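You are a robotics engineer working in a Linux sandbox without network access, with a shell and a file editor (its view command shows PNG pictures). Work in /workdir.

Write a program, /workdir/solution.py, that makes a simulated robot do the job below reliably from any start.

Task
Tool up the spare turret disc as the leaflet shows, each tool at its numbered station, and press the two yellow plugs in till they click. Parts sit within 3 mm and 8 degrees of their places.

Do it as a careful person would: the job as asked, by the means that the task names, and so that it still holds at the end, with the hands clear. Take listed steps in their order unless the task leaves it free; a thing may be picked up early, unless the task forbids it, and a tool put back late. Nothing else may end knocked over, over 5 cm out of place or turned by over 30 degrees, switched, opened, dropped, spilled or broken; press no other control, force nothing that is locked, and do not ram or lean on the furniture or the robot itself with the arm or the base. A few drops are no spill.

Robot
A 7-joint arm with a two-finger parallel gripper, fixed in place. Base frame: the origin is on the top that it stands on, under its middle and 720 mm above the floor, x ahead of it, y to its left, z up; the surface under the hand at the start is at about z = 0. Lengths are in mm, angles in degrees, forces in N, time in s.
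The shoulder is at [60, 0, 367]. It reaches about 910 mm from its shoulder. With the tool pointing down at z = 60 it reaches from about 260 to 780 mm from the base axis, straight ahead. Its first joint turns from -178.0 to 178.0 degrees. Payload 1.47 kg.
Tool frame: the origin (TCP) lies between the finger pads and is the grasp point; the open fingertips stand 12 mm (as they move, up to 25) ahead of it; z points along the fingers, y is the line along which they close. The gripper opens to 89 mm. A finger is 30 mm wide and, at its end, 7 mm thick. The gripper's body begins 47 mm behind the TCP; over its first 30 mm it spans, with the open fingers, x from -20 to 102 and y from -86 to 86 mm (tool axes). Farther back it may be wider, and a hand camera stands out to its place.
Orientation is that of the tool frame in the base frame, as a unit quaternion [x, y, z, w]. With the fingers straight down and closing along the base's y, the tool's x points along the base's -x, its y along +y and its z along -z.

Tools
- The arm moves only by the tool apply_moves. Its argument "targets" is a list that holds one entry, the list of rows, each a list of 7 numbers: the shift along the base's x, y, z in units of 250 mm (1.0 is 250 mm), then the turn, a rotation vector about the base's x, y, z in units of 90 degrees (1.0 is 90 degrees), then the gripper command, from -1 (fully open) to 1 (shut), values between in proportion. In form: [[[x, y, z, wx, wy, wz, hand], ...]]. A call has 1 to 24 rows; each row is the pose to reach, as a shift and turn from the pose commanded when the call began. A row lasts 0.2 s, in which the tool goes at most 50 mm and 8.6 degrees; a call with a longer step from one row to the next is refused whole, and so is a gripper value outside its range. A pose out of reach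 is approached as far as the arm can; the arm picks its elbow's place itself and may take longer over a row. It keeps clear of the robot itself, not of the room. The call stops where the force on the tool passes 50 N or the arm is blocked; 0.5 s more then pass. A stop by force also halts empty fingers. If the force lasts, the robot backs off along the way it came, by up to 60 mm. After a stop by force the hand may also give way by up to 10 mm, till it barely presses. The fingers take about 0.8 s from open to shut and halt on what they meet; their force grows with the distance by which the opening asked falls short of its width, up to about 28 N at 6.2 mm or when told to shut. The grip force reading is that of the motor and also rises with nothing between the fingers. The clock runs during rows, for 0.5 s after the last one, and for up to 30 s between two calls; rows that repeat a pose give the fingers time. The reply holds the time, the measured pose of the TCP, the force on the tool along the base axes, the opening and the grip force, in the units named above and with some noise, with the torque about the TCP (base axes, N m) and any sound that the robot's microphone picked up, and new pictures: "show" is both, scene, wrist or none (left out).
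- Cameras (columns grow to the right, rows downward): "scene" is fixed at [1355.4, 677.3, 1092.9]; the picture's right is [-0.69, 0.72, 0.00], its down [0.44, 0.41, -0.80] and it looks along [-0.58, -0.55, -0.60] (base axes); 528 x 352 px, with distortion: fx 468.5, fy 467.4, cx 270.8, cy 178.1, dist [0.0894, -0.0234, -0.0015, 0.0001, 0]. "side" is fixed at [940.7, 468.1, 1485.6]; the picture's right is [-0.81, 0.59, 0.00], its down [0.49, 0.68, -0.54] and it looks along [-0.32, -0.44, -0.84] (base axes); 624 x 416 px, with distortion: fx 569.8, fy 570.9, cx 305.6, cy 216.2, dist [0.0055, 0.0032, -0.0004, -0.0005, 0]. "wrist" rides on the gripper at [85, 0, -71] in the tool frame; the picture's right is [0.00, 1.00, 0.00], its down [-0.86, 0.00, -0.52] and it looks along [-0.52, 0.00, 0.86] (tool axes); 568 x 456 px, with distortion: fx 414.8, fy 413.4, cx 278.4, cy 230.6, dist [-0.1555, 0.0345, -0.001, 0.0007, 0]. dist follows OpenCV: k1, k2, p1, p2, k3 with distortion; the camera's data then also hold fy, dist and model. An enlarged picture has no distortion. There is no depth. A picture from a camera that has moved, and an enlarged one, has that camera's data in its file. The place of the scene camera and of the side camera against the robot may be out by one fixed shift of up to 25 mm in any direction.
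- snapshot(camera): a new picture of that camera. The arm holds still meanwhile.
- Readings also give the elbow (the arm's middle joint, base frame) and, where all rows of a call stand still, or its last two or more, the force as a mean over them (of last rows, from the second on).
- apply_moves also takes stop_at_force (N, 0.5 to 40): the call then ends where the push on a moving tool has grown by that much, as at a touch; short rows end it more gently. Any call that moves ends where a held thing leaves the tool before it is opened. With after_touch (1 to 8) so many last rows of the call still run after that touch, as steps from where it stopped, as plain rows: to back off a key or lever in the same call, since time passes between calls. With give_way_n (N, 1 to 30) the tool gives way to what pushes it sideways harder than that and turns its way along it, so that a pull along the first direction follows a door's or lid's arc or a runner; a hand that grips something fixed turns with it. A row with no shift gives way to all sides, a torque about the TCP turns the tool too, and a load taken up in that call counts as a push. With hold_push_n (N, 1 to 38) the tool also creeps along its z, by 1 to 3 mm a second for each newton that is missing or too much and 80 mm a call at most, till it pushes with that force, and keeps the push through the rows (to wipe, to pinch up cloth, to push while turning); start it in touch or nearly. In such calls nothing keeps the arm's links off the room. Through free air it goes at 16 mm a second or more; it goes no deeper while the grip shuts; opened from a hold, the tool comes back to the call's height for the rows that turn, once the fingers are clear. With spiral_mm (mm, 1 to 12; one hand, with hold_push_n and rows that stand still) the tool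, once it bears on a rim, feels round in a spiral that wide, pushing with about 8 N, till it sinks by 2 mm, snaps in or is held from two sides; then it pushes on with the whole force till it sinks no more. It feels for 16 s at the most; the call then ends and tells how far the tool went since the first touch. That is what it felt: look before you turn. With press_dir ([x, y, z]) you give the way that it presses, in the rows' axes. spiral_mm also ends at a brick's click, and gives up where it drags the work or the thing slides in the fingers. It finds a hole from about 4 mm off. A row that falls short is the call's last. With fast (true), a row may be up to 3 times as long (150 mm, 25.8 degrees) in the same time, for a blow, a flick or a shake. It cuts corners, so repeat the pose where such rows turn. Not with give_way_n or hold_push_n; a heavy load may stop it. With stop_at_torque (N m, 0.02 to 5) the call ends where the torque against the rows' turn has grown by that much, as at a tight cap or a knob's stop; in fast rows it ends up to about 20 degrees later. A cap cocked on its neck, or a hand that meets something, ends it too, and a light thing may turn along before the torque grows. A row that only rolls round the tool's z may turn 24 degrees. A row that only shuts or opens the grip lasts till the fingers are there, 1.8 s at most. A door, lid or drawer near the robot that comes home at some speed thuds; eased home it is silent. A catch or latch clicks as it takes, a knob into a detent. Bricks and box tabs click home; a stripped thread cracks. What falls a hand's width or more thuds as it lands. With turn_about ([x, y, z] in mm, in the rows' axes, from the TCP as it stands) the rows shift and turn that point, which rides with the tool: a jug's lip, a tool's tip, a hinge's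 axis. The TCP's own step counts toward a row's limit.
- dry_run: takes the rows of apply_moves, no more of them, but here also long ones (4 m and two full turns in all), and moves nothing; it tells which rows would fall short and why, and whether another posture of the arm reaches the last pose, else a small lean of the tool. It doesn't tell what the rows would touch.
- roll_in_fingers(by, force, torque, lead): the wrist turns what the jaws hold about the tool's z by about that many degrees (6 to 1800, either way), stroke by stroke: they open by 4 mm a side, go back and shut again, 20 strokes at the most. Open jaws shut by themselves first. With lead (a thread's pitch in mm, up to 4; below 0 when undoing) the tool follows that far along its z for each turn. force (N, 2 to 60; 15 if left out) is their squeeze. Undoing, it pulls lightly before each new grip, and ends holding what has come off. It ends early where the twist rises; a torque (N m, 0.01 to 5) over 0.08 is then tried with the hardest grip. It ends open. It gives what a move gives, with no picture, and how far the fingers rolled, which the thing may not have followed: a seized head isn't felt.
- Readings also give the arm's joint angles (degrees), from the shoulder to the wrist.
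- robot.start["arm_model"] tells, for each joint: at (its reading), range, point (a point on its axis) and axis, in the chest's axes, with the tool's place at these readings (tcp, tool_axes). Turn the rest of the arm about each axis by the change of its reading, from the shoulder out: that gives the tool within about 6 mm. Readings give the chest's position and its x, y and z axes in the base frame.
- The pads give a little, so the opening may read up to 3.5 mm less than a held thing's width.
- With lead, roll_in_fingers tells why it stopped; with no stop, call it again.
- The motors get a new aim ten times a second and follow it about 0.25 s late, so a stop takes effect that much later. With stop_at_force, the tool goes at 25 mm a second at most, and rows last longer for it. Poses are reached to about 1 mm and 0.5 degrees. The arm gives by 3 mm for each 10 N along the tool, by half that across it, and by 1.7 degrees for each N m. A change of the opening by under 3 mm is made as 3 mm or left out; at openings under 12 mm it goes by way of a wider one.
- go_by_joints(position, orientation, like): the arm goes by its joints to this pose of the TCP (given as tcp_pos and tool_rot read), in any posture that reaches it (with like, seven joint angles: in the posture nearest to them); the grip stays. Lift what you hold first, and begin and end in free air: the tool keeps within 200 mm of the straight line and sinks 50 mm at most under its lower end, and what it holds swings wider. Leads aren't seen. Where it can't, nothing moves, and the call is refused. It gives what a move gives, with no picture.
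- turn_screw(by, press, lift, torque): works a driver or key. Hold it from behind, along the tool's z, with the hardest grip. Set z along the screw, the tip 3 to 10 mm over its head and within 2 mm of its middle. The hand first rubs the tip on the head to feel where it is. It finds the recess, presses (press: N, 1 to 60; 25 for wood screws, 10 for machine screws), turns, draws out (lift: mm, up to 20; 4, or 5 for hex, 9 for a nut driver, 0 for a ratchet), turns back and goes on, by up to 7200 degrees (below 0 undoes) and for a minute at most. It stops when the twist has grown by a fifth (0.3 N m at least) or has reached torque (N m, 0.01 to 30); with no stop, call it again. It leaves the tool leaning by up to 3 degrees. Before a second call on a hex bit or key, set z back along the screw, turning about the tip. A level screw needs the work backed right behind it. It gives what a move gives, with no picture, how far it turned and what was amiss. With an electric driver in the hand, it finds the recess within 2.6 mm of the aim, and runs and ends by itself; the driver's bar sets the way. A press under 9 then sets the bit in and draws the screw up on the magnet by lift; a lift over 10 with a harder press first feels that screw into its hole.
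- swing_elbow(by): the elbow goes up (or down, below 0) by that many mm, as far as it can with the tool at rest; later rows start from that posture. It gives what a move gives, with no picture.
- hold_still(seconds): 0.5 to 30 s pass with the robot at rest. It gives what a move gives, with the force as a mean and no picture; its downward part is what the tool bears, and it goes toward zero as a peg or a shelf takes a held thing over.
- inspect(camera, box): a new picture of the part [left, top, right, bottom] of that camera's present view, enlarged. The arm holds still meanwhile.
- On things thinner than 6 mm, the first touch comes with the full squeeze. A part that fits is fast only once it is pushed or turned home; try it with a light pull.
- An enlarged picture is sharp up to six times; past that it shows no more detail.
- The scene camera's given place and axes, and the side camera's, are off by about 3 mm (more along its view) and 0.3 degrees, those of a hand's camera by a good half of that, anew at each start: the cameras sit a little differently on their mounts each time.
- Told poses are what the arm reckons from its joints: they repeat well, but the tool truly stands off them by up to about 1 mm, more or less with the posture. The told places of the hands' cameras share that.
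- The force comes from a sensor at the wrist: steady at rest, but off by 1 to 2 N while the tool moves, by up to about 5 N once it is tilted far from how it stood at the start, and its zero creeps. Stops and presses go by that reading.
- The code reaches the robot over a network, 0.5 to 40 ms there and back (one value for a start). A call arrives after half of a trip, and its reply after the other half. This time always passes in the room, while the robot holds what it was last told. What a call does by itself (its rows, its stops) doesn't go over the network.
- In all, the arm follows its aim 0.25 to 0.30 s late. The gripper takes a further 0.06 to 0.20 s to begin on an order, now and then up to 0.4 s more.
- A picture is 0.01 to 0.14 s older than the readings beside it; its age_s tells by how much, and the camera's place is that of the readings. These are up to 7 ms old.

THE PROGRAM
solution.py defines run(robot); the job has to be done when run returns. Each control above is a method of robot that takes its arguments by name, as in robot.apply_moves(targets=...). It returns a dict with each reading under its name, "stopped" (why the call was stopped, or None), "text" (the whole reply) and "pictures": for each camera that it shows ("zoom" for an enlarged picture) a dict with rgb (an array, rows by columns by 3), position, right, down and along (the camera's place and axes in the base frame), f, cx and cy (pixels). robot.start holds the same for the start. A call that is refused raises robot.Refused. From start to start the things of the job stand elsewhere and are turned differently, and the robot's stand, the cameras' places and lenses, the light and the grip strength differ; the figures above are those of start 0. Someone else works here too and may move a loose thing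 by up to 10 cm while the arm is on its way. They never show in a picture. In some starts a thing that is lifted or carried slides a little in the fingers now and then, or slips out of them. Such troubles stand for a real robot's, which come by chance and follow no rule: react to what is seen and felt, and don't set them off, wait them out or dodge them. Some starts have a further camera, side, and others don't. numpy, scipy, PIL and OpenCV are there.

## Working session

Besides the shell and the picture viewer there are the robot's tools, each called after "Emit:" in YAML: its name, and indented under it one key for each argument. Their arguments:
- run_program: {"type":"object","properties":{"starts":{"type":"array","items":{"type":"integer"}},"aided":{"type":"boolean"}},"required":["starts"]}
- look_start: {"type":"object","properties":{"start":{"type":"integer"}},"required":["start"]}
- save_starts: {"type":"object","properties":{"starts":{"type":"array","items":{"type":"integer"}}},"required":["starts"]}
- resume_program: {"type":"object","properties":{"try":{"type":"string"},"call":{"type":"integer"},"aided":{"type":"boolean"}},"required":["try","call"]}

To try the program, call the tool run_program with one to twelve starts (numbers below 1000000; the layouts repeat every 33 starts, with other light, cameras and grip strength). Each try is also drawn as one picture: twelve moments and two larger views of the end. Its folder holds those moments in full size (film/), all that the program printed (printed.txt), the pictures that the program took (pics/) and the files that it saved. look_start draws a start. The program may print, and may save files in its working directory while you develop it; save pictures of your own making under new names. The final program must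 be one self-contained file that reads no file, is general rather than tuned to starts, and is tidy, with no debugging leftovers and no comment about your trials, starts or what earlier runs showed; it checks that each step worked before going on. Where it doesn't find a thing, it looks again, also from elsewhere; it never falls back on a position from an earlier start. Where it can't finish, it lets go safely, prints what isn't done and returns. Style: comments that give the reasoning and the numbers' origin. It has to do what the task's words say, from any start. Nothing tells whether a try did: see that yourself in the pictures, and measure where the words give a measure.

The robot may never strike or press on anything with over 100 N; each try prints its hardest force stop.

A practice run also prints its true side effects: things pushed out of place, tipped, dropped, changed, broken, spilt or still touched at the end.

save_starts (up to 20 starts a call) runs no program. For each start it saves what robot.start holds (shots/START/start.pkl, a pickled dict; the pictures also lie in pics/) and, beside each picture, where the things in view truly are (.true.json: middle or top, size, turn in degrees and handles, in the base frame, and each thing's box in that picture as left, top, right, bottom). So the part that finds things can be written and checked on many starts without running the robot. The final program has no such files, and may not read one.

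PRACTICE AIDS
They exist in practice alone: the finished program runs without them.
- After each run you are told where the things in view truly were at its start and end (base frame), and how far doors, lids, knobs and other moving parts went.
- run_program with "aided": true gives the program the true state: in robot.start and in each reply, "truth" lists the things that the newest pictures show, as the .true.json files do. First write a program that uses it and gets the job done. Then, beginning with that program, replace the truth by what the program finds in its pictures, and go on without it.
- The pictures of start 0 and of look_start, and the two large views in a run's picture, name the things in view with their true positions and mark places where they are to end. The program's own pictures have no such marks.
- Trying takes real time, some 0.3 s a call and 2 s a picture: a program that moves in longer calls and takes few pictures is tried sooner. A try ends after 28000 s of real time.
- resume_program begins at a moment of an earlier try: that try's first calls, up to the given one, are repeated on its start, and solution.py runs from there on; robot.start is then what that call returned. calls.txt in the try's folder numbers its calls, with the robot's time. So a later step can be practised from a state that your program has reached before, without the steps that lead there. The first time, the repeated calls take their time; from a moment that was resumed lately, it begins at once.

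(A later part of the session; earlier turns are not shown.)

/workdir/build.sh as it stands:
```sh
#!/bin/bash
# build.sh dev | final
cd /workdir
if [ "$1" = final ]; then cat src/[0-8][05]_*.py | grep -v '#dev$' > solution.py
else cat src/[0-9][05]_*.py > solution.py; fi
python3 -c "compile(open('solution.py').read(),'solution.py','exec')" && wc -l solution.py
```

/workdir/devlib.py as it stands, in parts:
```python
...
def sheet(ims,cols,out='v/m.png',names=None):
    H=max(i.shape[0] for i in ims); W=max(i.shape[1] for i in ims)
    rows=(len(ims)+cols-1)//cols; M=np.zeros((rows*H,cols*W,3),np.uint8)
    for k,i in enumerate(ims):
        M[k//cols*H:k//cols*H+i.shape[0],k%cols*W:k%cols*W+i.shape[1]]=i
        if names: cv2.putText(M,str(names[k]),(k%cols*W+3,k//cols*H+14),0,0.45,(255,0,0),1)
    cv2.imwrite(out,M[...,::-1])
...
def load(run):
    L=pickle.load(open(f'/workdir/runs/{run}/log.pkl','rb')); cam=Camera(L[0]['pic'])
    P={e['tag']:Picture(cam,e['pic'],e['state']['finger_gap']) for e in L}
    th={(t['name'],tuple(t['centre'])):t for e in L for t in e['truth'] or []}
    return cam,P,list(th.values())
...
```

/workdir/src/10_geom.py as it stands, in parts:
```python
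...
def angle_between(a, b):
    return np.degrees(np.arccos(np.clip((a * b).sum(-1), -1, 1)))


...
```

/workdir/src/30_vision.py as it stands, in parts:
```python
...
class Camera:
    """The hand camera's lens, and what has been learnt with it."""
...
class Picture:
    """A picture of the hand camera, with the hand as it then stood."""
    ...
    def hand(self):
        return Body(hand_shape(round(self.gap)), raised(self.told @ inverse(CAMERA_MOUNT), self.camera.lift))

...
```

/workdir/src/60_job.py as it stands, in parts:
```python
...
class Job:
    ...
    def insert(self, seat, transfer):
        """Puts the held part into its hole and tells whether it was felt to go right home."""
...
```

```bash
cd /workdir && cp -r src src_bak_046 && cp solution.py solution_final_046.py
```

```text
(no output)
```

Emit:
run_program:
  starts: [136,137,138,139,140,141,142,143,144,145,146]

```text
start 136: the program ran to its end; ended at 751 s after 488 calls; force stops 0; side effects: none; picture: runs/046_start136/film.png
truly, at the start (base frame, mm): round tool holder middle [613.0, -83.0, 32.0], turned -121.0 degrees; brass reducing sleeve middle [308.0, -91.0, 19.0], turned -1.0 degrees; spot drill middle [-93.0, -286.0, 45.0], turned 180.0 degrees; round tool holder middle [685.0, -299.0, 32.0], turned -161.0 degrees; brass reducing sleeve middle [-73.0, -332.0, 19.0], turned -61.0 degrees; twist drill middle [19.0, -286.0, 66.0], turned 180.0 degrees; round tool holder middle [479.0, -51.0, 32.0], turned -62.0 degrees; brass reducing sleeve middle [-139.0, -329.0, 19.0], turned -144.0 degrees; countersink middle [-192.0, -397.0, 44.0], turned -175.0 degrees; round tool holder middle [480.0, -10.0, 32.0], turned -65.0 degrees; brass reducing sleeve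 middle [48.0, -380.0, 19.0], turned -95.0 degrees; thread tap middle [-37.0, -286.0, 56.0], turned 180.0 degrees; square turning holder middle [303.0, -371.0, 41.0], turned 123.0 degrees; square turning holder middle [403.0, -370.0, 33.0], turned -141.0 degrees; yellow blanking plug middle [518.0, -290.0, 39.0], turned 180.0 degrees; yellow blanking plug middle [584.0, -290.0, 39.0], turned 180.0 degrees
truly, at the end (base frame, mm): round tool holder middle [200.0, -190.0, 52.0], turned 158.0 degrees; brass reducing sleeve middle [200.0, -369.0, 77.0], turned -52.0 degrees; spot drill middle [200.0, -190.0, 96.0], turned -119.0 degrees; round tool holder middle [200.0, -370.0, 52.0], turned 138.0 degrees; brass reducing sleeve middle [110.0, -280.0, 77.0], turned -44.0 degrees; twist drill middle [110.0, -280.0, 117.0], turned -154.0 degrees; round tool holder middle [110.0, -280.0, 52.0], turned -74.0 degrees; brass reducing sleeve middle [290.0, -281.0, 77.0], turned -97.0 degrees; countersink middle [200.0, -369.0, 100.0], turned -141.0 degrees; round tool holder middle [290.0, -280.0, 52.0], turned -67.0 degrees; brass reducing sleeve middle [200.0, -190.0, 77.0], turned -67.0 degrees; thread tap middle [290.0, -280.0, 107.0], turned -102.0 degrees; square turning holder middle [126.0, -206.0, 53.0], turned 135.0 degrees; square turning holder middle [274.0, -354.0, 53.0], turned -43.0 degrees; yellow blanking plug middle [264.0, -216.0, 53.0], turned 160.0 degrees; yellow blanking plug middle [136.0, -344.0, 53.0], turned 133.0 degrees
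square holder at station 2: the fingers did not get hold of the square holder
The disc is tooled up.

start 137: the program ran to its end; ended at 910 s after 588 calls; force stops 0; side effects: none; picture: runs/046_start137/film.png
truly, at the start (base frame, mm): round tool holder middle [304.0, 237.0, 32.0], turned 83.0 degrees; brass reducing sleeve middle [306.0, -208.0, 19.0], turned 121.0 degrees; spot drill middle [207.0, -127.0, 45.0], turned -135.0 degrees; round tool holder middle [732.0, 252.0, 32.0], turned -107.0 degrees; brass reducing sleeve middle [97.0, -230.0, 19.0], turned -25.0 degrees; twist drill middle [286.0, -47.0, 66.0], turned -135.0 degrees; round tool holder middle [807.0, 359.0, 32.0], turned 58.0 degrees; brass reducing sleeve middle [272.0, -127.0, 19.0], turned 62.0 degrees; countersink middle [168.0, -166.0, 49.0], turned -135.0 degrees; round tool holder middle [566.0, 528.0, 32.0], turned 61.0 degrees; brass reducing sleeve middle [456.0, -117.0, 19.0], turned -104.0 degrees; thread tap middle [247.0, -87.0, 56.0], turned -135.0 degrees; square turning holder middle [411.0, 315.0, 14.0], turned 115.0 degrees; square turning holder middle [676.0, 119.0, 33.0], turned 30.0 degrees; yellow blanking plug middle [642.0, 303.0, 39.0], turned -135.0 degrees; yellow blanking plug middle [689.0, 349.0, 39.0], turned -135.0 degrees
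truly, at the end (base frame, mm): round tool holder middle [474.0, 22.0, 52.0], turned 47.0 degrees; brass reducing sleeve middle [473.0, 22.0, 77.0], turned 168.0 degrees; spot drill middle [347.0, 148.0, 96.0], turned -33.0 degrees; round tool holder middle [347.0, 149.0, 52.0], turned -103.0 degrees; brass reducing sleeve middle [347.0, 149.0, 77.0], turned 76.0 degrees; twist drill middle [346.0, 22.0, 117.0], turned -116.0 degrees; round tool holder middle [346.0, 22.0, 52.0], turned 107.0 degrees; brass reducing sleeve middle [474.0, 149.0, 77.0], turned 120.0 degrees; countersink middle [473.0, 22.0, 100.0], turned -79.0 degrees; round tool holder middle [474.0, 149.0, 52.0], turned 87.0 degrees; brass reducing sleeve middle [346.0, 22.0, 77.0], turned -149.0 degrees; thread tap middle [474.0, 149.0, 107.0], turned -155.0 degrees; square turning holder middle [515.0, 85.0, 53.0], turned 0.0 degrees; square turning holder middle [305.0, 85.0, 53.0], turned 180.0 degrees; yellow blanking plug middle [410.0, 175.0, 53.0], turned -126.0 degrees; yellow blanking plug middle [410.0, -5.0, 53.0], turned -171.0 degrees
round holder at station 5: the round holder slipped out of the fingers
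round holder at station 7: the round holder slipped out of the fingers
sleeve at station 1: the fingers did not get hold of the sleeve
sleeve at station 7: the sleeve slipped out of the fingers
The disc is tooled up.

start 138: the program ran to its end; ended at 758 s after 485 calls; force stops 0; side effects: none; picture: runs/046_start138/film.png
truly, at the start (base frame, mm): round tool holder middle [309.0, -418.0, 32.0], turned 123.0 degrees; brass reducing sleeve middle [-84.0, -277.0, 19.0], turned -133.0 degrees; spot drill middle [-93.0, -236.0, 45.0], turned 180.0 degrees; round tool holder middle [435.0, 21.0, 32.0], turned -109.0 degrees; brass reducing sleeve middle [-218.0, -257.0, 19.0], turned -119.0 degrees; twist drill middle [19.0, -236.0, 66.0], turned 180.0 degrees; round tool holder middle [676.0, -257.0, 32.0], turned 78.0 degrees; brass reducing sleeve middle [-93.0, -164.0, 25.0], turned 180.0 degrees; countersink middle [-130.0, -365.0, 44.0], turned 152.0 degrees; round tool holder middle [575.0, -54.0, 32.0], turned 17.0 degrees; brass reducing sleeve middle [21.0, -318.0, 19.0], turned 70.0 degrees; thread tap middle [-37.0, -236.0, 56.0], turned 180.0 degrees; square turning holder middle [684.0, -138.0, 33.0], turned 53.0 degrees; square turning holder middle [337.0, -305.0, 33.0], turned 58.0 degrees; yellow blanking plug middle [518.0, -240.0, 39.0], turned 180.0 degrees; yellow blanking plug middle [584.0, -240.0, 39.0], turned 180.0 degrees
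truly, at the end (base frame, mm): round tool holder middle [200.0, -320.0, 52.0], turned 98.0 degrees; brass reducing sleeve middle [109.0, -230.0, 77.0], turned -112.0 degrees; spot drill middle [200.0, -140.0, 96.0], turned -101.0 degrees; round tool holder middle [290.0, -230.0, 52.0], turned -166.0 degrees; brass reducing sleeve middle [199.0, -320.0, 77.0], turned -47.0 degrees; twist drill middle [109.0, -230.0, 117.0], turned -159.0 degrees; round tool holder middle [110.0, -230.0, 52.0], turned 91.0 degrees; brass reducing sleeve middle [290.0, -231.0, 77.0], turned -121.0 degrees; countersink middle [199.0, -319.0, 100.0], turned -158.0 degrees; round tool holder middle [200.0, -140.0, 52.0], turned 10.0 degrees; brass reducing sleeve middle [199.0, -140.0, 77.0], turned 118.0 degrees; thread tap middle [290.0, -230.0, 107.0], turned -90.0 degrees; square turning holder middle [274.0, -305.0, 53.0], turned -45.0 degrees; square turning holder middle [126.0, -156.0, 53.0], turned 135.0 degrees; yellow blanking plug middle [264.0, -166.0, 53.0], turned 143.0 degrees; yellow blanking plug middle [136.0, -294.0, 53.0], turned 123.0 degrees
The disc is tooled up.

start 139: the program ran to its end; ended at 655 s after 439 calls; force stops 0; side effects: none; picture: runs/046_start139/film.png
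truly, at the start (base frame, mm): round tool holder middle [471.0, -103.0, 32.0], turned 82.0 degrees; brass reducing sleeve middle [-60.0, -367.0, 19.0], turned -105.0 degrees; spot drill middle [7.0, -286.0, 45.0], turned 180.0 degrees; round tool holder middle [499.0, -494.0, 32.0], turned 84.0 degrees; brass reducing sleeve middle [36.0, -384.0, 19.0], turned -1.0 degrees; twist drill middle [119.0, -286.0, 66.0], turned 180.0 degrees; round tool holder middle [424.0, -461.0, 32.0], turned 62.0 degrees; brass reducing sleeve middle [264.0, -97.0, 19.0], turned 10.0 degrees; countersink middle [-143.0, -226.0, 44.0], turned -136.0 degrees; round tool holder middle [762.0, -184.0, 32.0], turned 107.0 degrees; brass reducing sleeve middle [-49.0, -214.0, 25.0], turned 180.0 degrees; thread tap middle [63.0, -286.0, 56.0], turned 180.0 degrees; square turning holder middle [639.0, -55.0, 33.0], turned 24.0 degrees; square turning holder middle [657.0, -483.0, 33.0], turned -108.0 degrees; yellow blanking plug middle [618.0, -290.0, 39.0], turned 180.0 degrees; yellow blanking plug middle [684.0, -290.0, 39.0], turned 180.0 degrees
truly, at the end (base frame, mm): round tool holder middle [390.0, -280.0, 52.0], turned 36.0 degrees; brass reducing sleeve middle [300.0, -369.0, 77.0], turned -55.0 degrees; spot drill middle [299.0, -190.0, 96.0], turned -108.0 degrees; round tool holder middle [300.0, -370.0, 52.0], turned 97.0 degrees; brass reducing sleeve middle [299.0, -190.0, 77.0], turned 39.0 degrees; twist drill middle [209.0, -280.0, 117.0], turned -166.0 degrees; round tool holder middle [210.0, -280.0, 52.0], turned 45.0 degrees; brass reducing sleeve middle [390.0, -280.0, 77.0], turned -16.0 degrees; countersink middle [299.0, -369.0, 100.0], turned -66.0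 degrees; round tool holder middle [300.0, -190.0, 52.0], turned 89.0 degrees; brass reducing sleeve middle [210.0, -280.0, 77.0], turned -132.0 degrees; thread tap middle [389.0, -279.0, 107.0], turned -102.0 degrees; square turning holder middle [226.0, -206.0, 53.0], turned 135.0 degrees; square turning holder middle [374.0, -355.0, 53.0], turned -44.0 degrees; yellow blanking plug middle [236.0, -344.0, 53.0], turned 141.0 degrees; yellow blanking plug middle [364.0, -217.0, 53.0], turned -178.0 degrees
The disc is tooled up.

start 140: the program ran to its end; ended at 707 s after 462 calls; force stops 0; side effects: none; picture: runs/046_start140/film.png
truly, at the start (base frame, mm): round tool holder middle [526.0, -49.0, 32.0], turned -9.0 degrees; brass reducing sleeve middle [57.0, -366.0, 19.0], turned 62.0 degrees; spot drill middle [7.0, -286.0, 45.0], turned 180.0 degrees; round tool holder middle [610.0, -87.0, 32.0], turned 124.0 degrees; brass reducing sleeve middle [63.0, -214.0, 25.0], turned 180.0 degrees; twist drill middle [119.0, -286.0, 66.0], turned 180.0 degrees; round tool holder middle [692.0, -71.0, 32.0], turned 54.0 degrees; brass reducing sleeve middle [280.0, -140.0, 19.0], turned -125.0 degrees; countersink middle [-119.0, -290.0, 44.0], turned -54.0 degrees; round tool holder middle [368.0, -435.0, 32.0], turned 9.0 degrees; brass reducing sleeve middle [-86.0, -381.0, 19.0], turned 60.0 degrees; thread tap middle [63.0, -286.0, 56.0], turned 180.0 degrees; square turning holder middle [519.0, -400.0, 33.0], turned -65.0 degrees; square turning holder middle [420.0, -142.0, 18.0], turned -166.0 degrees; yellow blanking plug middle [618.0, -290.0, 39.0], turned 180.0 degrees; yellow blanking plug middle [684.0, -290.0,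 39.0], turned 180.0 degrees
truly, at the end (base frame, mm): round tool holder middle [210.0, -280.0, 52.0], turned 165.0 degrees; brass reducing sleeve middle [300.0, -371.0, 77.0], turned 98.0 degrees; spot drill middle [299.0, -190.0, 96.0], turned -89.0 degrees; round tool holder middle [300.0, -190.0, 52.0], turned 105.0 degrees; brass reducing sleeve middle [210.0, -281.0, 77.0], turned -161.0 degrees; twist drill middle [210.0, -280.0, 117.0], turned -168.0 degrees; round tool holder middle [390.0, -280.0, 52.0], turned -1.0 degrees; brass reducing sleeve middle [300.0, -191.0, 77.0], turned -78.0 degrees; countersink middle [300.0, -370.0, 100.0], turned 3.0 degrees; round tool holder middle [300.0, -370.0, 52.0], turned 45.0 degrees; brass reducing sleeve middle [389.0, -280.0, 77.0], turned 119.0 degrees; thread tap middle [389.0, -280.0, 107.0], turned -97.0 degrees; square turning holder middle [226.0, -206.0, 53.0], turned 135.0 degrees; square turning holder middle [374.0, -355.0, 53.0], turned -46.0 degrees; yellow blanking plug middle [364.0, -217.0, 53.0], turned 177.0 degrees; yellow blanking plug middle [236.0, -344.0, 53.0], turned 151.0 degrees
The disc is tooled up.

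start 141: the program ran to its end; ended at 803 s after 529 calls; force stops 0; side effects: none; picture: runs/046_start141/film.png
truly, at the start (base frame, mm): round tool holder middle [383.0, 359.0, 32.0], turned -92.0 degrees; brass reducing sleeve middle [529.0, -105.0, 19.0], turned 15.0 degrees; spot drill middle [207.0, -127.0, 45.0], turned -135.0 degrees; round tool holder middle [702.0, 155.0, 32.0], turned -119.0 degrees; brass reducing sleeve middle [103.0, -258.0, 19.0], turned -109.0 degrees; twist drill middle [286.0, -47.0, 66.0], turned -135.0 degrees; round tool holder middle [528.0, 534.0, 32.0], turned 58.0 degrees; brass reducing sleeve middle [245.0, -284.0, 19.0], turned 34.0 degrees; countersink middle [323.0, -245.0, 44.0], turned 36.0 degrees; round tool holder middle [423.0, 389.0, 32.0], turned -82.0 degrees; brass reducing sleeve middle [371.0, -129.0, 19.0], turned 42.0 degrees; thread tap middle [247.0, -87.0, 56.0], turned -135.0 degrees; square turning holder middle [603.0, -16.0, 33.0], turned 15.0 degrees; square turning holder middle [777.0, 377.0, 33.0], turned 15.0 degrees; yellow blanking plug middle [642.0, 303.0, 39.0], turned -135.0 degrees; yellow blanking plug middle [689.0, 349.0, 39.0], turned -135.0 degrees
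truly, at the end (base frame, mm): round tool holder middle [347.0, 22.0, 52.0], turned 153.0 degrees; brass reducing sleeve middle [474.0, 21.0, 77.0], turned 23.0 degrees; spot drill middle [346.0, 148.0, 96.0], turned -33.0 degrees; round tool holder middle [474.0, 148.0, 52.0], turned 84.0 degrees; brass reducing sleeve middle [346.0, 148.0, 77.0], turned -5.0 degrees; twist drill middle [346.0, 22.0, 117.0], turned -128.0 degrees; round tool holder middle [474.0, 21.0, 52.0], turned 27.0 degrees; brass reducing sleeve middle [347.0, 22.0, 77.0], turned 93.0 degrees; countersink middle [474.0, 21.0, 100.0], turned 83.0 degrees; round tool holder middle [346.0, 148.0, 52.0], turned -98.0 degrees; brass reducing sleeve middle [474.0, 148.0, 77.0], turned 91.0 degrees; thread tap middle [473.0, 148.0, 107.0], turned -38.0 degrees; square turning holder middle [515.0, 85.0, 53.0], turned 0.0 degrees; square turning holder middle [305.0, 85.0, 53.0], turned 180.0 degrees; yellow blanking plug middle [410.0, -5.0, 53.0], turned -166.0 degrees; yellow blanking plug middle [410.0, 175.0, 53.0], turned -141.0 degrees
square holder at station 2: the fingers did not get hold of the square holder
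The disc is tooled up.

start 142: the program ran to its end; ended at 711 s after 483 calls; force stops 0; side effects: none; picture: runs/046_start142/film.png
truly, at the start (base frame, mm): round tool holder middle [765.0, -273.0, 32.0], turned -93.0 degrees; brass reducing sleeve middle [69.0, -214.0, 25.0], turned 180.0 degrees; round tool holder middle [400.0, -63.0, 32.0], turned 132.0 degrees; brass reducing sleeve middle [122.0, -436.0, 19.0], turned 104.0 degrees; twist drill middle [69.0, -286.0, 66.0], turned 180.0 degrees; round tool holder middle [287.0, -72.0, 32.0], turned 118.0 degrees; brass reducing sleeve middle [329.0, -132.0, 19.0], turned -73.0 degrees; countersink middle [-159.0, -251.0, 44.0], turned 150.0 degrees; round tool holder middle [545.0, -443.0, 32.0], turned 130.0 degrees; brass reducing sleeve middle [-58.0, -413.0, 19.0], turned 178.0 degrees; thread tap middle [13.0, -286.0, 56.0], turned 180.0 degrees; square turning holder middle [458.0, -385.0, 18.0], turned -149.0 degrees; square turning holder middle [625.0, -132.0, 33.0], turned 60.0 degrees; yellow blanking plug middle [568.0, -290.0, 39.0], turned 180.0 degrees; yellow blanking plug middle [634.0, -290.0, 39.0], turned 180.0 degrees
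truly, at the end (base frame, mm): round tool holder middle [340.0, -280.0, 52.0], turned -140.0 degrees; brass reducing sleeve middle [340.0, -281.0, 77.0], turned -150.0 degrees; spot drill middle [250.0, -190.0, 96.0], turned -93.0 degrees; round tool holder middle [250.0, -190.0, 52.0], turned 119.0 degrees; brass reducing sleeve middle [251.0, -370.0, 77.0], turned 119.0 degrees; twist drill middle [160.0, -280.0, 117.0], turned -172.0 degrees; round tool holder middle [160.0, -280.0, 52.0], turned 61.0 degrees; brass reducing sleeve middle [250.0, -189.0, 77.0], turned -130.0 degrees; countersink middle [251.0, -370.0, 100.0], turned -77.0 degrees; round tool holder middle [250.0, -370.0, 52.0], turned 89.0 degrees; brass reducing sleeve middle [160.0, -280.0, 77.0], turned -149.0 degrees; thread tap middle [340.0, -280.0, 107.0], turned -91.0 degrees; square turning holder middle [324.0, -355.0, 53.0], turned -45.0 degrees; square turning holder middle [175.0, -206.0, 53.0], turned 135.0 degrees; yellow blanking plug middle [186.0, -344.0, 53.0], turned 134.0 degrees; yellow blanking plug middle [314.0, -216.0, 53.0], turned 161.0 degrees
countersink at station 5: the countersink slipped out of the fingers
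The disc is tooled up.

start 143: the program ran to its end; ended at 650 s after 434 calls; force stops 0; side effects: none; picture: runs/046_start143/film.png
truly, at the start (base frame, mm): round tool holder middle [540.0, -102.0, 32.0], turned -20.0 degrees; brass reducing sleeve middle [113.0, -283.0, 19.0], turned -45.0 degrees; spot drill middle [57.0, -236.0, 45.0], turned 180.0 degrees; round tool holder middle [492.0, -14.0, 32.0], turned -132.0 degrees; brass reducing sleeve middle [266.0, -60.0, 19.0], turned -90.0 degrees; twist drill middle [169.0, -236.0, 66.0], turned 180.0 degrees; round tool holder middle [592.0, -416.0, 32.0], turned -57.0 degrees; brass reducing sleeve middle [44.0, -402.0, 19.0], turned 144.0 degrees; countersink middle [254.0, -393.0, 44.0], turned -35.0 degrees; round tool holder middle [518.0, -332.0, 32.0], turned -84.0 degrees; brass reducing sleeve middle [-33.0, -416.0, 19.0], turned -157.0 degrees; thread tap middle [113.0, -236.0, 56.0], turned 180.0 degrees; square turning holder middle [335.0, -75.0, 33.0], turned -101.0 degrees; square turning holder middle [753.0, -62.0, 33.0], turned 92.0 degrees; yellow blanking plug middle [668.0, -240.0, 39.0], turned 180.0 degrees; yellow blanking plug middle [734.0, -240.0, 39.0], turned 180.0 degrees
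truly, at the end (base frame, mm): round tool holder middle [260.0, -230.0, 52.0], turned -8.0 degrees; brass reducing sleeve middle [260.0, -230.0, 77.0], turned 4.0 degrees; spot drill middle [350.0, -140.0, 96.0], turned -95.0 degrees; round tool holder middle [440.0, -230.0, 52.0], turned 165.0 degrees; brass reducing sleeve middle [350.0, -320.0, 77.0], turned -89.0 degrees; twist drill middle [260.0, -230.0, 117.0], turned -163.0 degrees; round tool holder middle [350.0, -320.0, 52.0], turned -46.0 degrees; brass reducing sleeve middle [350.0, -140.0, 77.0], turned -158.0 degrees; countersink middle [350.0, -320.0, 100.0], turned -18.0 degrees; round tool holder middle [350.0, -140.0, 52.0], turned -75.0 degrees; brass reducing sleeve middle [441.0, -230.0, 77.0], turned -75.0 degrees; thread tap middle [441.0, -230.0, 107.0], turned 178.0 degrees; square turning holder middle [424.0, -305.0, 53.0], turned -45.0 degrees; square turning holder middle [276.0, -156.0, 53.0], turned 135.0 degrees; yellow blanking plug middle [286.0, -294.0, 53.0], turned 149.0 degrees; yellow blanking plug middle [414.0, -167.0, 53.0], turned 177.0 degrees
The disc is tooled up.

start 144: the program ran to its end; ended at 799 s after 539 calls; force stops 0; side effects: none; picture: runs/046_start144/film.png
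truly, at the start (base frame, mm): round tool holder middle [436.0, -160.0, 38.0], turned 180.0 degrees; brass reducing sleeve middle [262.0, -83.0, 19.0], turned -145.0 degrees; round tool holder middle [331.0, -9.0, 32.0], turned -154.0 degrees; brass reducing sleeve middle [-63.0, -386.0, 19.0], turned 47.0 degrees; twist drill middle [69.0, -236.0, 66.0], turned 180.0 degrees; round tool holder middle [418.0, 0.0, 32.0], turned 72.0 degrees; countersink middle [91.0, -305.0, 44.0], turned -120.0 degrees; round tool holder middle [531.0, -439.0, 32.0], turned -38.0 degrees; brass reducing sleeve middle [20.0, -406.0, 19.0], turned 4.0 degrees; thread tap middle [13.0, -236.0, 56.0], turned 180.0 degrees; square turning holder middle [417.0, -358.0, 18.0], turned -63.0 degrees; square turning holder middle [752.0, -265.0, 33.0], turned 72.0 degrees; yellow blanking plug middle [568.0, -240.0, 39.0], turned 180.0 degrees; yellow blanking plug middle [634.0, -240.0, 39.0], turned 180.0 degrees
truly, at the end (base frame, mm): round tool holder middle [160.0, -230.0, 52.0], turned 135.0 degrees; brass reducing sleeve middle [250.0, -321.0, 77.0], turned -113.0 degrees; spot drill middle [249.0, -140.0, 96.0], turned -82.0 degrees; round tool holder middle [250.0, -140.0, 52.0], turned -169.0 degrees; brass reducing sleeve middle [249.0, -140.0, 77.0], turned 129.0 degrees; twist drill middle [159.0, -230.0, 117.0], turned -10.0 degrees; round tool holder middle [250.0, -320.0, 52.0], turned 45.0 degrees; brass reducing sleeve middle [159.0, -230.0, 77.0], turned -95.0 degrees; countersink middle [250.0, -321.0, 100.0], turned -97.0 degrees; round tool holder middle [340.0, -230.0, 52.0], turned -57.0 degrees; brass reducing sleeve middle [340.0, -231.0, 77.0], turned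 63.0 degrees; thread tap middle [340.0, -231.0, 107.0], turned -93.0 degrees; square turning holder middle [324.0, -304.0, 53.0], turned -45.0 degrees; square turning holder middle [176.0, -156.0, 53.0], turned 135.0 degrees; yellow blanking plug middle [314.0, -166.0, 53.0], turned 170.0 degrees; yellow blanking plug middle [186.0, -294.0, 53.0], turned 141.0 degrees
twist drill at station 3: the twist drill did not go into its hole
The disc is tooled up.

start 145: the program ran to its end; ended at 721 s after 485 calls; force stops 0; side effects: none; picture: runs/046_start145/film.png
truly, at the start (base frame, mm): round tool holder middle [430.0, -172.0, 20.0], turned 144.0 degrees; brass reducing sleeve middle [-44.0, -327.0, 19.0], turned -18.0 degrees; spot drill middle [7.0, -286.0, 45.0], turned -180.0 degrees; round tool holder middle [411.0, -378.0, 40.0], turned -111.0 degrees; brass reducing sleeve middle [-130.0, -243.0, 19.0], turned 28.0 degrees; twist drill middle [119.0, -286.0, 66.0], turned -180.0 degrees; round tool holder middle [498.0, -67.0, 32.0], turned -97.0 degrees; brass reducing sleeve middle [29.0, -325.0, 20.0], turned 79.0 degrees; countersink middle [-82.0, -410.0, 44.0], turned -4.0 degrees; round tool holder middle [760.0, -130.0, 32.0], turned -23.0 degrees; brass reducing sleeve middle [165.0, -443.0, 19.0], turned 126.0 degrees; thread tap middle [63.0, -286.0, 56.0], turned 180.0 degrees; square turning holder middle [656.0, -437.0, 33.0], turned -94.0 degrees; square turning holder middle [535.0, -357.0, 33.0], turned 57.0 degrees; yellow blanking plug middle [618.0, -290.0, 39.0], turned -180.0 degrees; yellow blanking plug middle [684.0, -290.0, 39.0], turned -180.0 degrees
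truly, at the end (base frame, mm): round tool holder middle [210.0, -280.0, 52.0], turned 150.0 degrees; brass reducing sleeve middle [390.0, -280.0, 77.0], turned 26.0 degrees; spot drill middle [299.0, -190.0, 96.0], turned -103.0 degrees; round tool holder middle [390.0, -280.0, 52.0], turned -123.0 degrees; brass reducing sleeve middle [299.0, -190.0, 77.0], turned 106.0 degrees; twist drill middle [210.0, -280.0, 117.0], turned -168.0 degrees; round tool holder middle [300.0, -370.0, 52.0], turned -120.0 degrees; brass reducing sleeve middle [210.0, -281.0, 77.0], turned 116.0 degrees; countersink middle [300.0, -371.0, 100.0], turned 47.0 degrees; round tool holder middle [300.0, -190.0, 52.0], turned -27.0 degrees; brass reducing sleeve middle [300.0, -371.0, 77.0], turned 138.0 degrees; thread tap middle [390.0, -280.0, 107.0], turned -102.0 degrees; square turning holder middle [226.0, -206.0, 53.0], turned 135.0 degrees; square turning holder middle [374.0, -354.0, 53.0], turned -45.0 degrees; yellow blanking plug middle [236.0, -344.0, 53.0], turned 151.0 degrees; yellow blanking plug middle [364.0, -216.0, 53.0], turned 176.0 degrees
The disc is tooled up.

start 146: the program ran to its end; ended at 732 s after 473 calls; force stops 0; side effects: none; picture: runs/046_start146/film.png
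truly, at the start (base frame, mm): round tool holder middle [331.0, 340.0, 32.0], turned -69.0 degrees; brass reducing sleeve middle [298.0, -172.0, 19.0], turned -113.0 degrees; spot drill middle [172.0, -162.0, 45.0], turned -135.0 degrees; round tool holder middle [461.0, 169.0, 36.0], turned -120.0 degrees; brass reducing sleeve middle [247.0, -249.0, 19.0], turned -121.0 degrees; twist drill middle [251.0, -83.0, 66.0], turned -135.0 degrees; round tool holder middle [345.0, 250.0, 32.0], turned 43.0 degrees; brass reducing sleeve middle [177.0, 83.0, 19.0], turned 104.0 degrees; countersink middle [441.0, -98.0, 44.0], turned 41.0 degrees; round tool holder middle [745.0, 358.0, 32.0], turned 121.0 degrees; brass reducing sleeve middle [134.0, -322.0, 19.0], turned 151.0 degrees; thread tap middle [211.0, -122.0, 56.0], turned -135.0 degrees; square turning holder middle [591.0, 30.0, 33.0], turned -127.0 degrees; square turning holder middle [498.0, 436.0, 33.0], turned 143.0 degrees; yellow blanking plug middle [607.0, 267.0, 39.0], turned -135.0 degrees; yellow blanking plug middle [653.0, 314.0, 39.0], turned -135.0 degrees
truly, at the end (base frame, mm): round tool holder middle [311.0, 113.0, 52.0], turned -84.0 degrees; brass reducing sleeve middle [438.0, -14.0, 77.0], turned -73.0 degrees; spot drill middle [311.0, 113.0, 96.0], turned -33.0 degrees; round tool holder middle [311.0, -14.0, 52.0], turned 174.0 degrees; brass reducing sleeve middle [311.0, 113.0, 77.0], turned -45.0 degrees; twist drill middle [311.0, -14.0, 117.0], turned -114.0 degrees; round tool holder middle [438.0, -14.0, 52.0], turned 10.0 degrees; brass reducing sleeve middle [311.0, -14.0, 77.0], turned 60.0 degrees; countersink middle [438.0, -14.0, 100.0], turned 57.0 degrees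; round tool holder middle [438.0, 113.0, 52.0], turned 147.0 degrees; brass reducing sleeve middle [438.0, 113.0, 77.0], turned -120.0 degrees; thread tap middle [438.0, 112.0, 107.0], turned -39.0 degrees; square turning holder middle [480.0, 50.0, 53.0], turned 0.0 degrees; square turning holder middle [270.0, 49.0, 53.0], turned -180.0 degrees; yellow blanking plug middle [375.0, 140.0, 53.0], turned -126.0 degrees; yellow blanking plug middle [375.0, -40.0, 53.0], turned -161.0 degrees
square holder at station 6: the fingers did not get hold of the square holder
The disc is tooled up.
```

```bash
cd /workdir; cat ends.py; python3 ends.py 046; ls runs/046_start144; tail -95 runs/046_start144/calls.txt | awk '{printf "%s:%s:%s ", $1,$2,substr($4,1,5)}'; ls runs/046_start144/pics/*wrist.png | tail -32 | xargs -n1 basename | tr '\n' ' '
```

```text
from devlib import *
ims=[]; names=[]
for d in sorted(glob.glob(f'runs/{sys.argv[1]}_*')):
    r=d.split('/')[1]
    for n in (-3,-1):
        ims.append(cv2.resize(shot(r,n)['rgb'][:330,70:500],None,fx=.78,fy=.78,interpolation=cv2.INTER_AREA)); names.append(r[4:])
sheet(ims,6,names=names)
calls.txt
film
film.png
pics
printed.txt
solution.py
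445:669.7:apply 446:669.7:snaps 447:670.6:apply 448:670.6:snaps 449:671.5:apply 450:674.4:apply 451:677.0:apply 452:677.9:apply 453:680.5:apply 454:681.5:apply 455:684.0:apply 456:685.0:apply 457:685.9:apply 458:687.5:apply 459:689.8:apply 460:690.8:apply 461:691.7:apply 462:692.9:apply 463:692.9:snaps 464:693.8:apply 465:693.8:snaps 466:694.6:apply 467:697.4:apply 468:698.5:apply 469:701.0:apply 470:702.0:apply 471:704.5:apply 472:705.6:apply 473:708.1:apply 474:709.0:apply 475:710.0:apply 476:711.5:apply 477:713.9:apply 478:714.8:apply 479:715.8:apply 480:716.9:apply 481:716.9:snaps 482:717.8:apply 483:717.9:snaps 484:718.7:apply 485:721.8:apply 486:724.3:apply 487:725.2:apply 488:727.8:apply 489:728.9:apply 490:731.4:apply 491:732.4:apply 492:733.3:apply 493:734.9:apply 494:737.0:apply 495:737.9:apply 496:738.9:apply 497:740.0:apply 498:741.9:apply 499:744.1:apply 500:744.1:snaps 501:747.4:apply 502:749.5:apply 503:750.7:apply 504:752.2:apply 505:753.8:apply 506:755.1:go_by 507:755.1:snaps 508:757.7:go_by 509:757.7:snaps 510:759.2:go_by 511:759.2:snaps 512:761.9:go_by 513:761.9:snaps 514:763.8:apply 515:765.4:go_by 516:765.4:snaps 517:766.6:apply 518:769.7:apply 519:771.1:apply 520:772.4:apply 521:773.4:apply 522:776.7:apply 523:777.6:apply 524:777.7:snaps 525:779.5:apply 526:779.5:snaps 527:780.4:apply 528:785.2:apply 529:786.4:apply 530:787.9:apply 531:787.9:snaps 532:789.4:apply 533:792.3:go_by 534:793.2:apply 535:793.2:snaps 536:796.3:go_by 537:796.3:snaps 538:799.4:go_by 539:799.4:snaps 428_wrist.png 431_wrist.png 433_wrist.png 435_wrist.png 437_wrist.png 441_wrist.png 449_wrist.png 451_wrist.png 456_wrist.png 459_wrist.png 461_wrist.png 465_wrist.png 473_wrist.png 475_wrist.png 492_wrist.png 494_wrist.png 509_wrist.png 511_wrist.png 528_wrist.png 530_wrist.png 548_wrist.png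 555_wrist.png 557_wrist.png 559_wrist.png 561_wrist.png 564_wrist.png 572_wrist.png 574_wrist.png 580_wrist.png 584_wrist.png 586_wrist.png 588_wrist.png 
```

View /workdir/v/m.png

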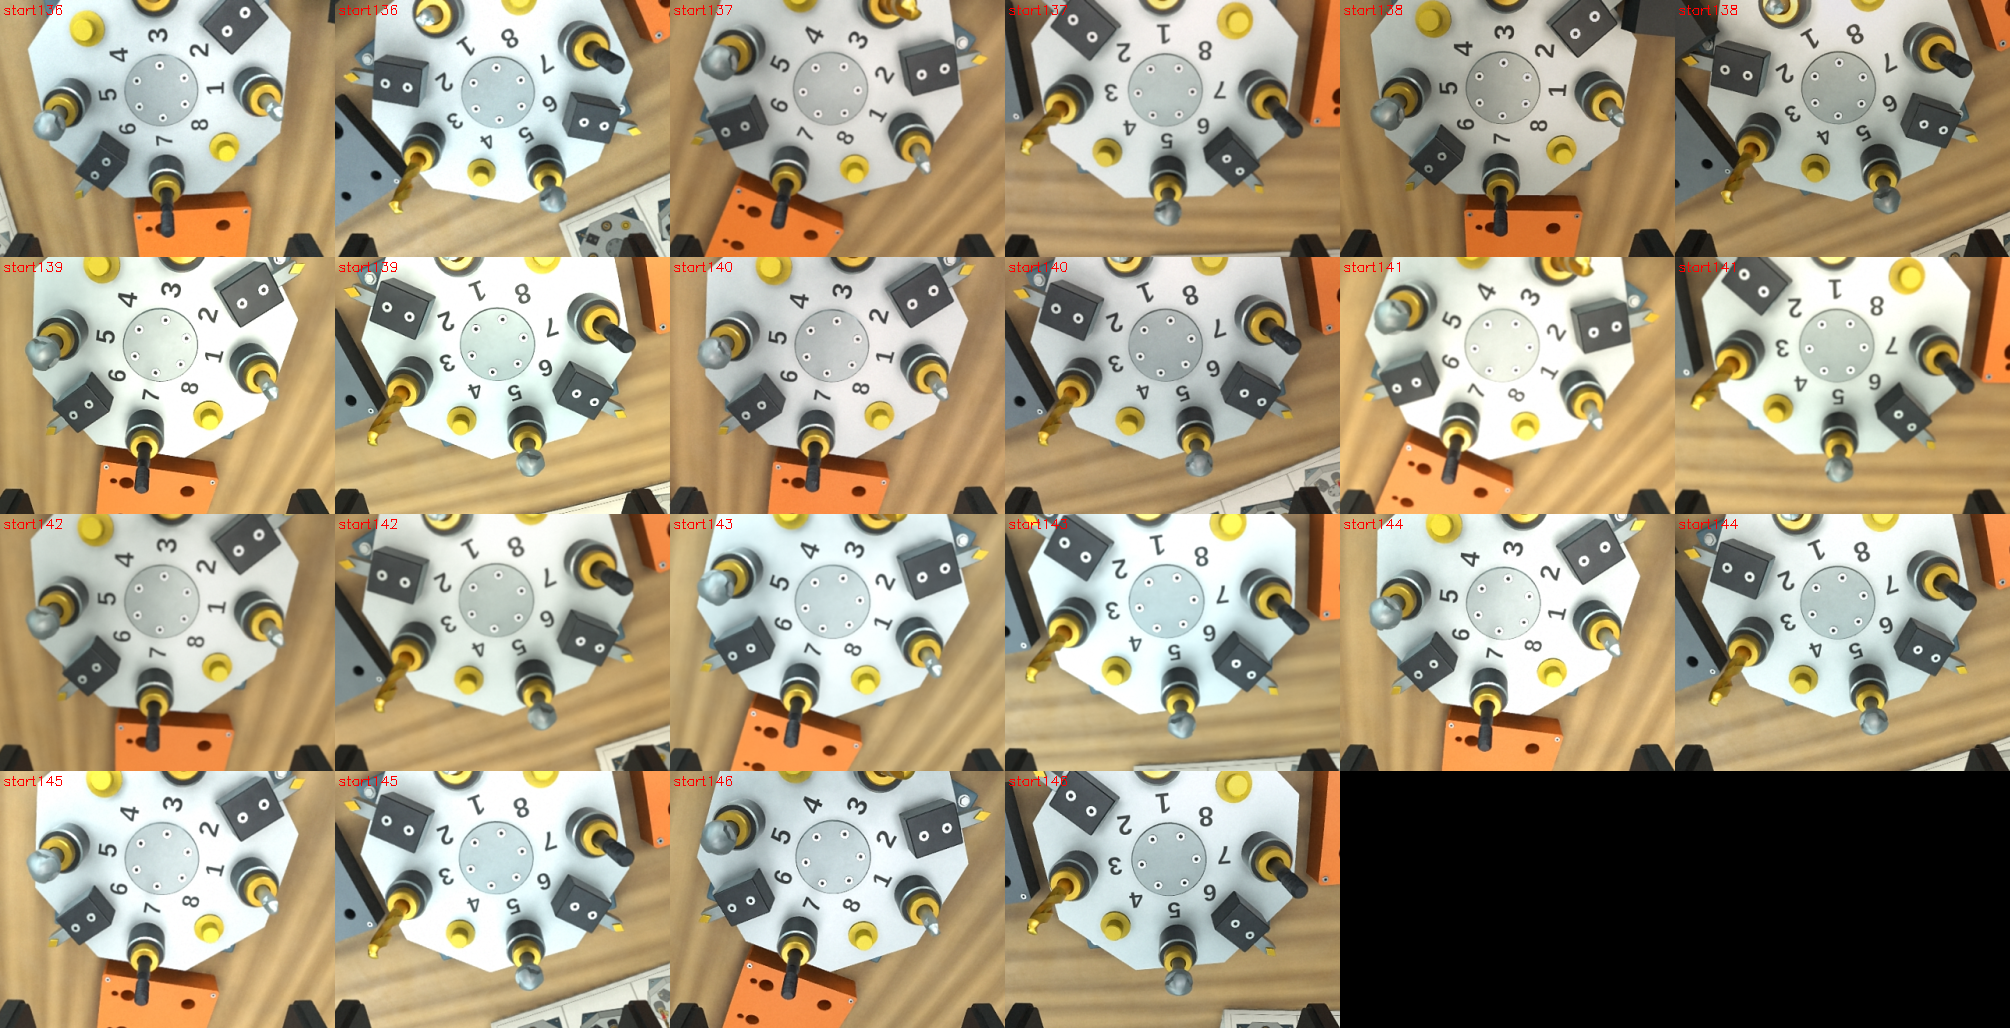

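```bash
cd /workdir && sed -n 418,446p runs/046_start144/calls.txt | awk '{printf "%s:%s:%s ", $1,$2,substr($4,1,5)}'; cat > /tmp/s.py <<'E'
import sys; sys.path.insert(0,'/workdir')
from devlib import *
ims=[];names=[]
for n in (465,473,475,492,494,509,511,528,530,548,572,574):
    j=json.load(open(f'runs/046_start144/pics/{n}_wrist.json')); j['rgb']=cv2.imread(f'runs/046_start144/pics/{n}_wrist.png')[...,::-1].copy()
    p=Picture(Camera(j),j,12); T=p.hand.pose; print(n,T[:3,3].round(1),angle_between(T[:3,2],-Z).round(1),T[:3,1].round(2))
    ims.append(cv2.resize(j['rgb'][130:400,170:390],None,fx=1.5,fy=1.5,interpolation=cv2.INTER_CUBIC)); names.append(n)
sheet(ims,6,names=names)
E
python3 /tmp/s.py
```

```text
418:632.1:apply 419:633.6:go_by 420:633.7:snaps 421:634.8:apply 422:638.0:apply 423:639.1:apply 424:640.5:apply 425:641.4:apply 426:643.0:apply 427:643.9:apply 428:643.9:snaps 429:646.2:apply 430:646.2:snaps 431:647.5:apply 432:650.3:apply 433:651.3:apply 434:653.8:apply 435:654.8:apply 436:657.3:apply 437:658.4:apply 438:660.9:apply 439:661.9:apply 440:662.8:apply 441:664.4:apply 442:666.7:apply 443:667.6:apply 444:668.6:apply 445:669.7:apply 446:669.7:snaps 465 [  69.5 -236.7  161.6] 15.2 [-1.   -0.06 -0.  ]
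473 [ 160.2 -231.   220.2] 14.8 [-0.86 -0.5  -0.  ]
475 [ 159.5 -228.8  200.7] 7.2 [-0.87 -0.5   0.01]
492 [ 158.1 -225.8  194.6] 5.7 [-0.87 -0.5  -0.01]
494 [ 158.6 -229.3  199. ] 4.5 [-0.87 -0.5  -0.  ]
509 [ 160.6 -228.8  193.7] 3.9 [-0.86 -0.51  0.01]
511 [ 157.1 -226.6  199.2] 0.8 [-0.87 -0.5  -0.  ]
528 [ 158.2 -225.1  193.5] 1.2 [-0.86 -0.51  0.  ]
530 [ 158.6 -229.6  198.6] 0.4 [-0.87 -0.5  -0.  ]
548 [  19.2 -437.   157.3] 0.7 [-1.   -0.02  0.  ]
572 [ 159.6 -254.5  188.5] 67.7 [-1.   -0.01  0.  ]
574 [ 159.7 -255.5  174.2] 67.6 [-1.  0.  0.]
```

View /workdir/v/m.png

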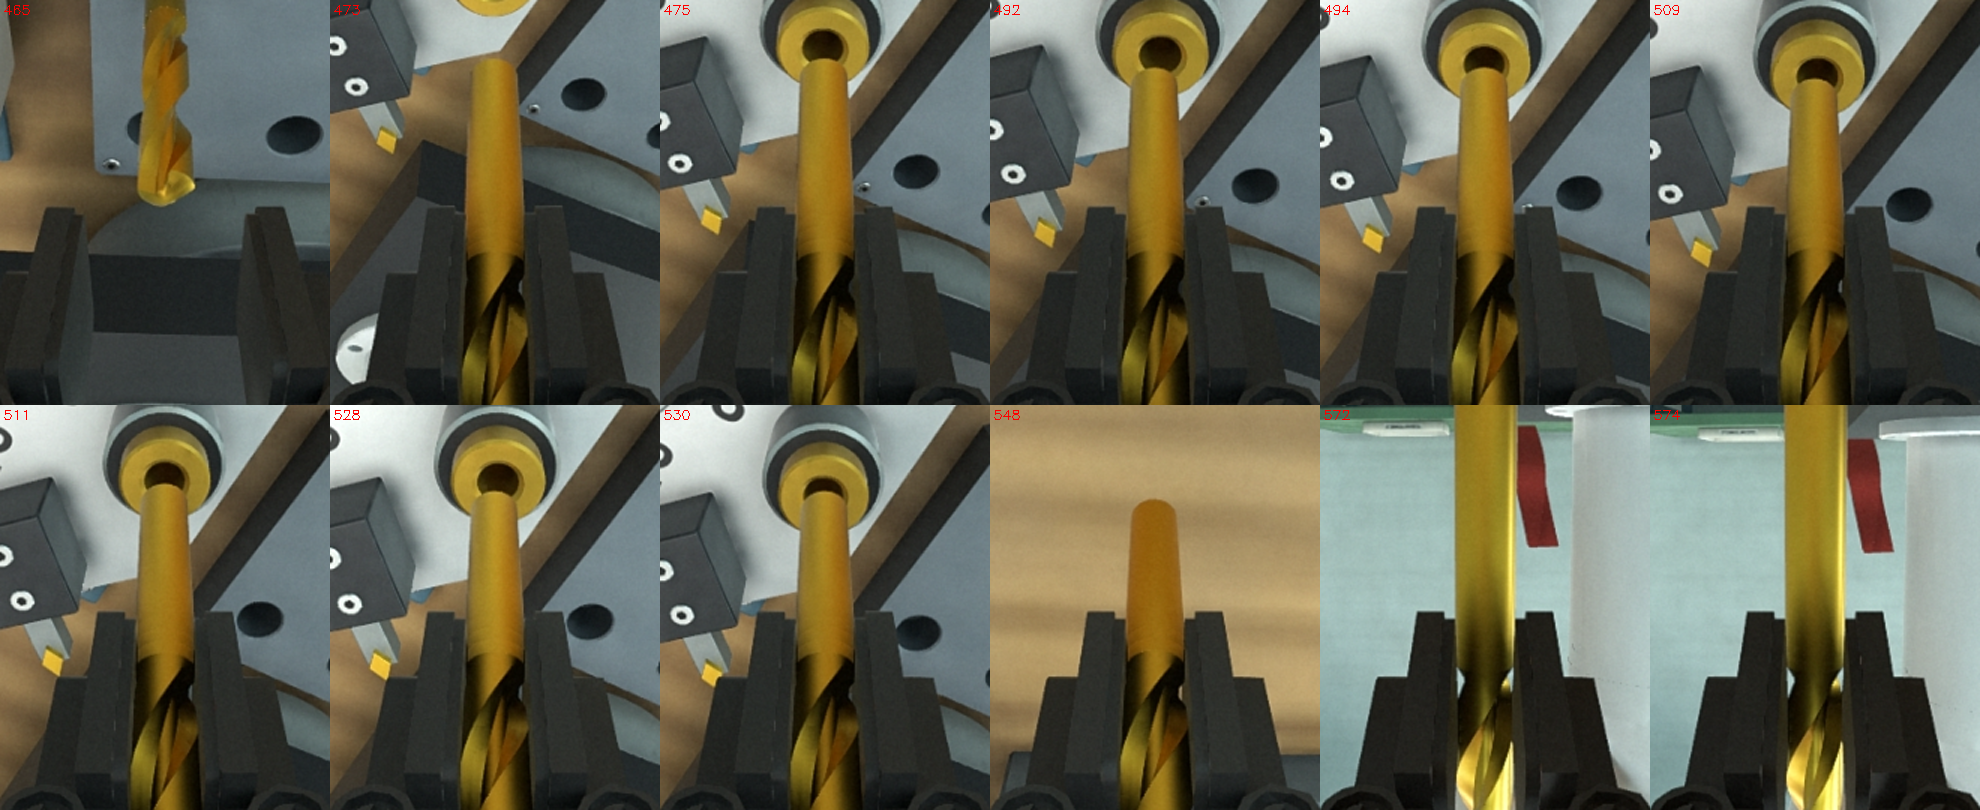

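```bash
cd /workdir && ./build.sh dev && sed -n 1,200p src/90_dev.py | grep -n "def truth_error" -A22
```

```text
2349 solution.py
18:def truth_error(b):
19-    th = [t for t in _STATE.get('last', []) if SH.get(t['name'].split()[0]) is b.shape and norm(b.middle - t['centre']) < 30]
20-    return ' '.join('%s T%d/%d' % (_fmt(b.middle - t['centre']), angle_between(b.pose[:3, 2], Z), t['tilt']) for t in th)
21-def _pack(b):
22-    name = [k for k, v in SHAPES.items() if v is b.shape]
23-    return (name[0] if name else b.shape.corners.max(0), b.pose)
24-def keep(job, tag, pictures, about):
25-    if not _LOG: return
26-    sc = job.scene; _STATE['n'] += 1
27-    d = dict(tag=tag, about=about, seat=job.arm.camera.seat, lift=job.arm.camera.lift, wood=np.median(job.arm.camera.woods, axis=0), shots=[(p.number, p.gap) for p in pictures], fixtures=[_pack(b) for b in sc.fixtures], disc=sc.disc and sc.disc.pose,
28-             loose=[_pack(b) for b in sc.loose], seated=[_pack(b) for b in sc.seated.values()], held=job.arm.held and _pack(job.arm.held), truth=list(_STATE['truth'].values()), tool=job.arm.tool, joints=job.arm.joints, calls=_STATE['calls'])
29-    os.makedirs('kept', exist_ok=True); pickle.dump(d, open('kept/%03d_%s.pkl' % (_STATE['n'], tag), 'wb'))
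30-    note('kept', _STATE['n'], tag, 'pics', [p.number for p in pictures])
31-def compare(loose, th, allp=False):
32-    out = []; left = list(loose)
33-    for t in th:
34-        S = SH.get(t['name'].split()[0])
35-        if S is None: continue
36-        b = min(left, key=lambda b: norm(b.middle - t['centre']), default=None)
37-        if b is None or norm(b.middle - t['centre']) > 35: out.append('MISSING %s %s T%d' % (S.name, t['centre'], t['tilt'])); continue
38-        left.remove(b); tilt = angle_between(b.pose[:3, 2], Z); e = b.middle - t['centre']
39-        dy = 0 if S.turned or t['tilt'] > 20 else wrap(heading(b.pose[:3, 0]) - t['yaw'])
40-        if allp or b.shape is not S or norm(e) > 3.5 or abs(tilt - t['tilt']) > 9 or abs(dy) > 6:
```

Emit:
run_program:
  starts: [144]
  aided: true

```text
start 144: the program ran to its end; ended at 639 s after 430 calls; force stops 0; side effects: none; picture: runs/047_start144/film.png
truly, at the start (base frame, mm): round tool holder middle [436.0, -160.0, 38.0], turned 180.0 degrees; brass reducing sleeve middle [262.0, -83.0, 19.0], turned -145.0 degrees; round tool holder middle [331.0, -9.0, 32.0], turned -154.0 degrees; brass reducing sleeve middle [-63.0, -386.0, 19.0], turned 47.0 degrees; twist drill middle [69.0, -236.0, 66.0], turned 180.0 degrees; round tool holder middle [418.0, 0.0, 32.0], turned 72.0 degrees; countersink middle [91.0, -305.0, 44.0], turned -120.0 degrees; round tool holder middle [531.0, -439.0, 32.0], turned -38.0 degrees; brass reducing sleeve middle [20.0, -406.0, 19.0], turned 4.0 degrees; thread tap middle [13.0, -236.0, 56.0], turned 180.0 degrees; square turning holder middle [417.0, -358.0, 18.0], turned -63.0 degrees; square turning holder middle [752.0, -265.0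, 33.0], turned 72.0 degrees; yellow blanking plug middle [568.0, -240.0, 39.0], turned 180.0 degrees; yellow blanking plug middle [634.0, -240.0, 39.0], turned 180.0 degrees
truly, at the end (base frame, mm): round tool holder middle [160.0, -230.0, 52.0], turned 144.0 degrees; brass reducing sleeve middle [249.0, -320.0, 77.0], turned -120.0 degrees; spot drill middle [249.0, -140.0, 96.0], turned -85.0 degrees; round tool holder middle [250.0, -320.0, 52.0], turned -179.0 degrees; brass reducing sleeve middle [339.0, -231.0, 77.0], turned 108.0 degrees; twist drill middle [159.0, -230.0, 117.0], turned -152.0 degrees; round tool holder middle [250.0, -140.0, 52.0], turned 53.0 degrees; brass reducing sleeve middle [160.0, -230.0, 77.0], turned -100.0 degrees; countersink middle [249.0, -320.0, 100.0], turned -99.0 degrees; round tool holder middle [340.0, -230.0, 52.0], turned -58.0 degrees; brass reducing sleeve middle [249.0, -140.0, 77.0], turned 76.0 degrees; thread tap middle [339.0, -230.0, 107.0], turned -97.0 degrees; square turning holder middle [324.0, -305.0, 53.0], turned -45.0 degrees; square turning holder middle [176.0, -156.0, 53.0], turned 135.0 degrees; yellow blanking plug middle [186.0, -294.0, 53.0], turned 149.0 degrees; yellow blanking plug middle [314.0, -166.0, 53.0], turned 172.0 degrees
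The disc is tooled up.
```

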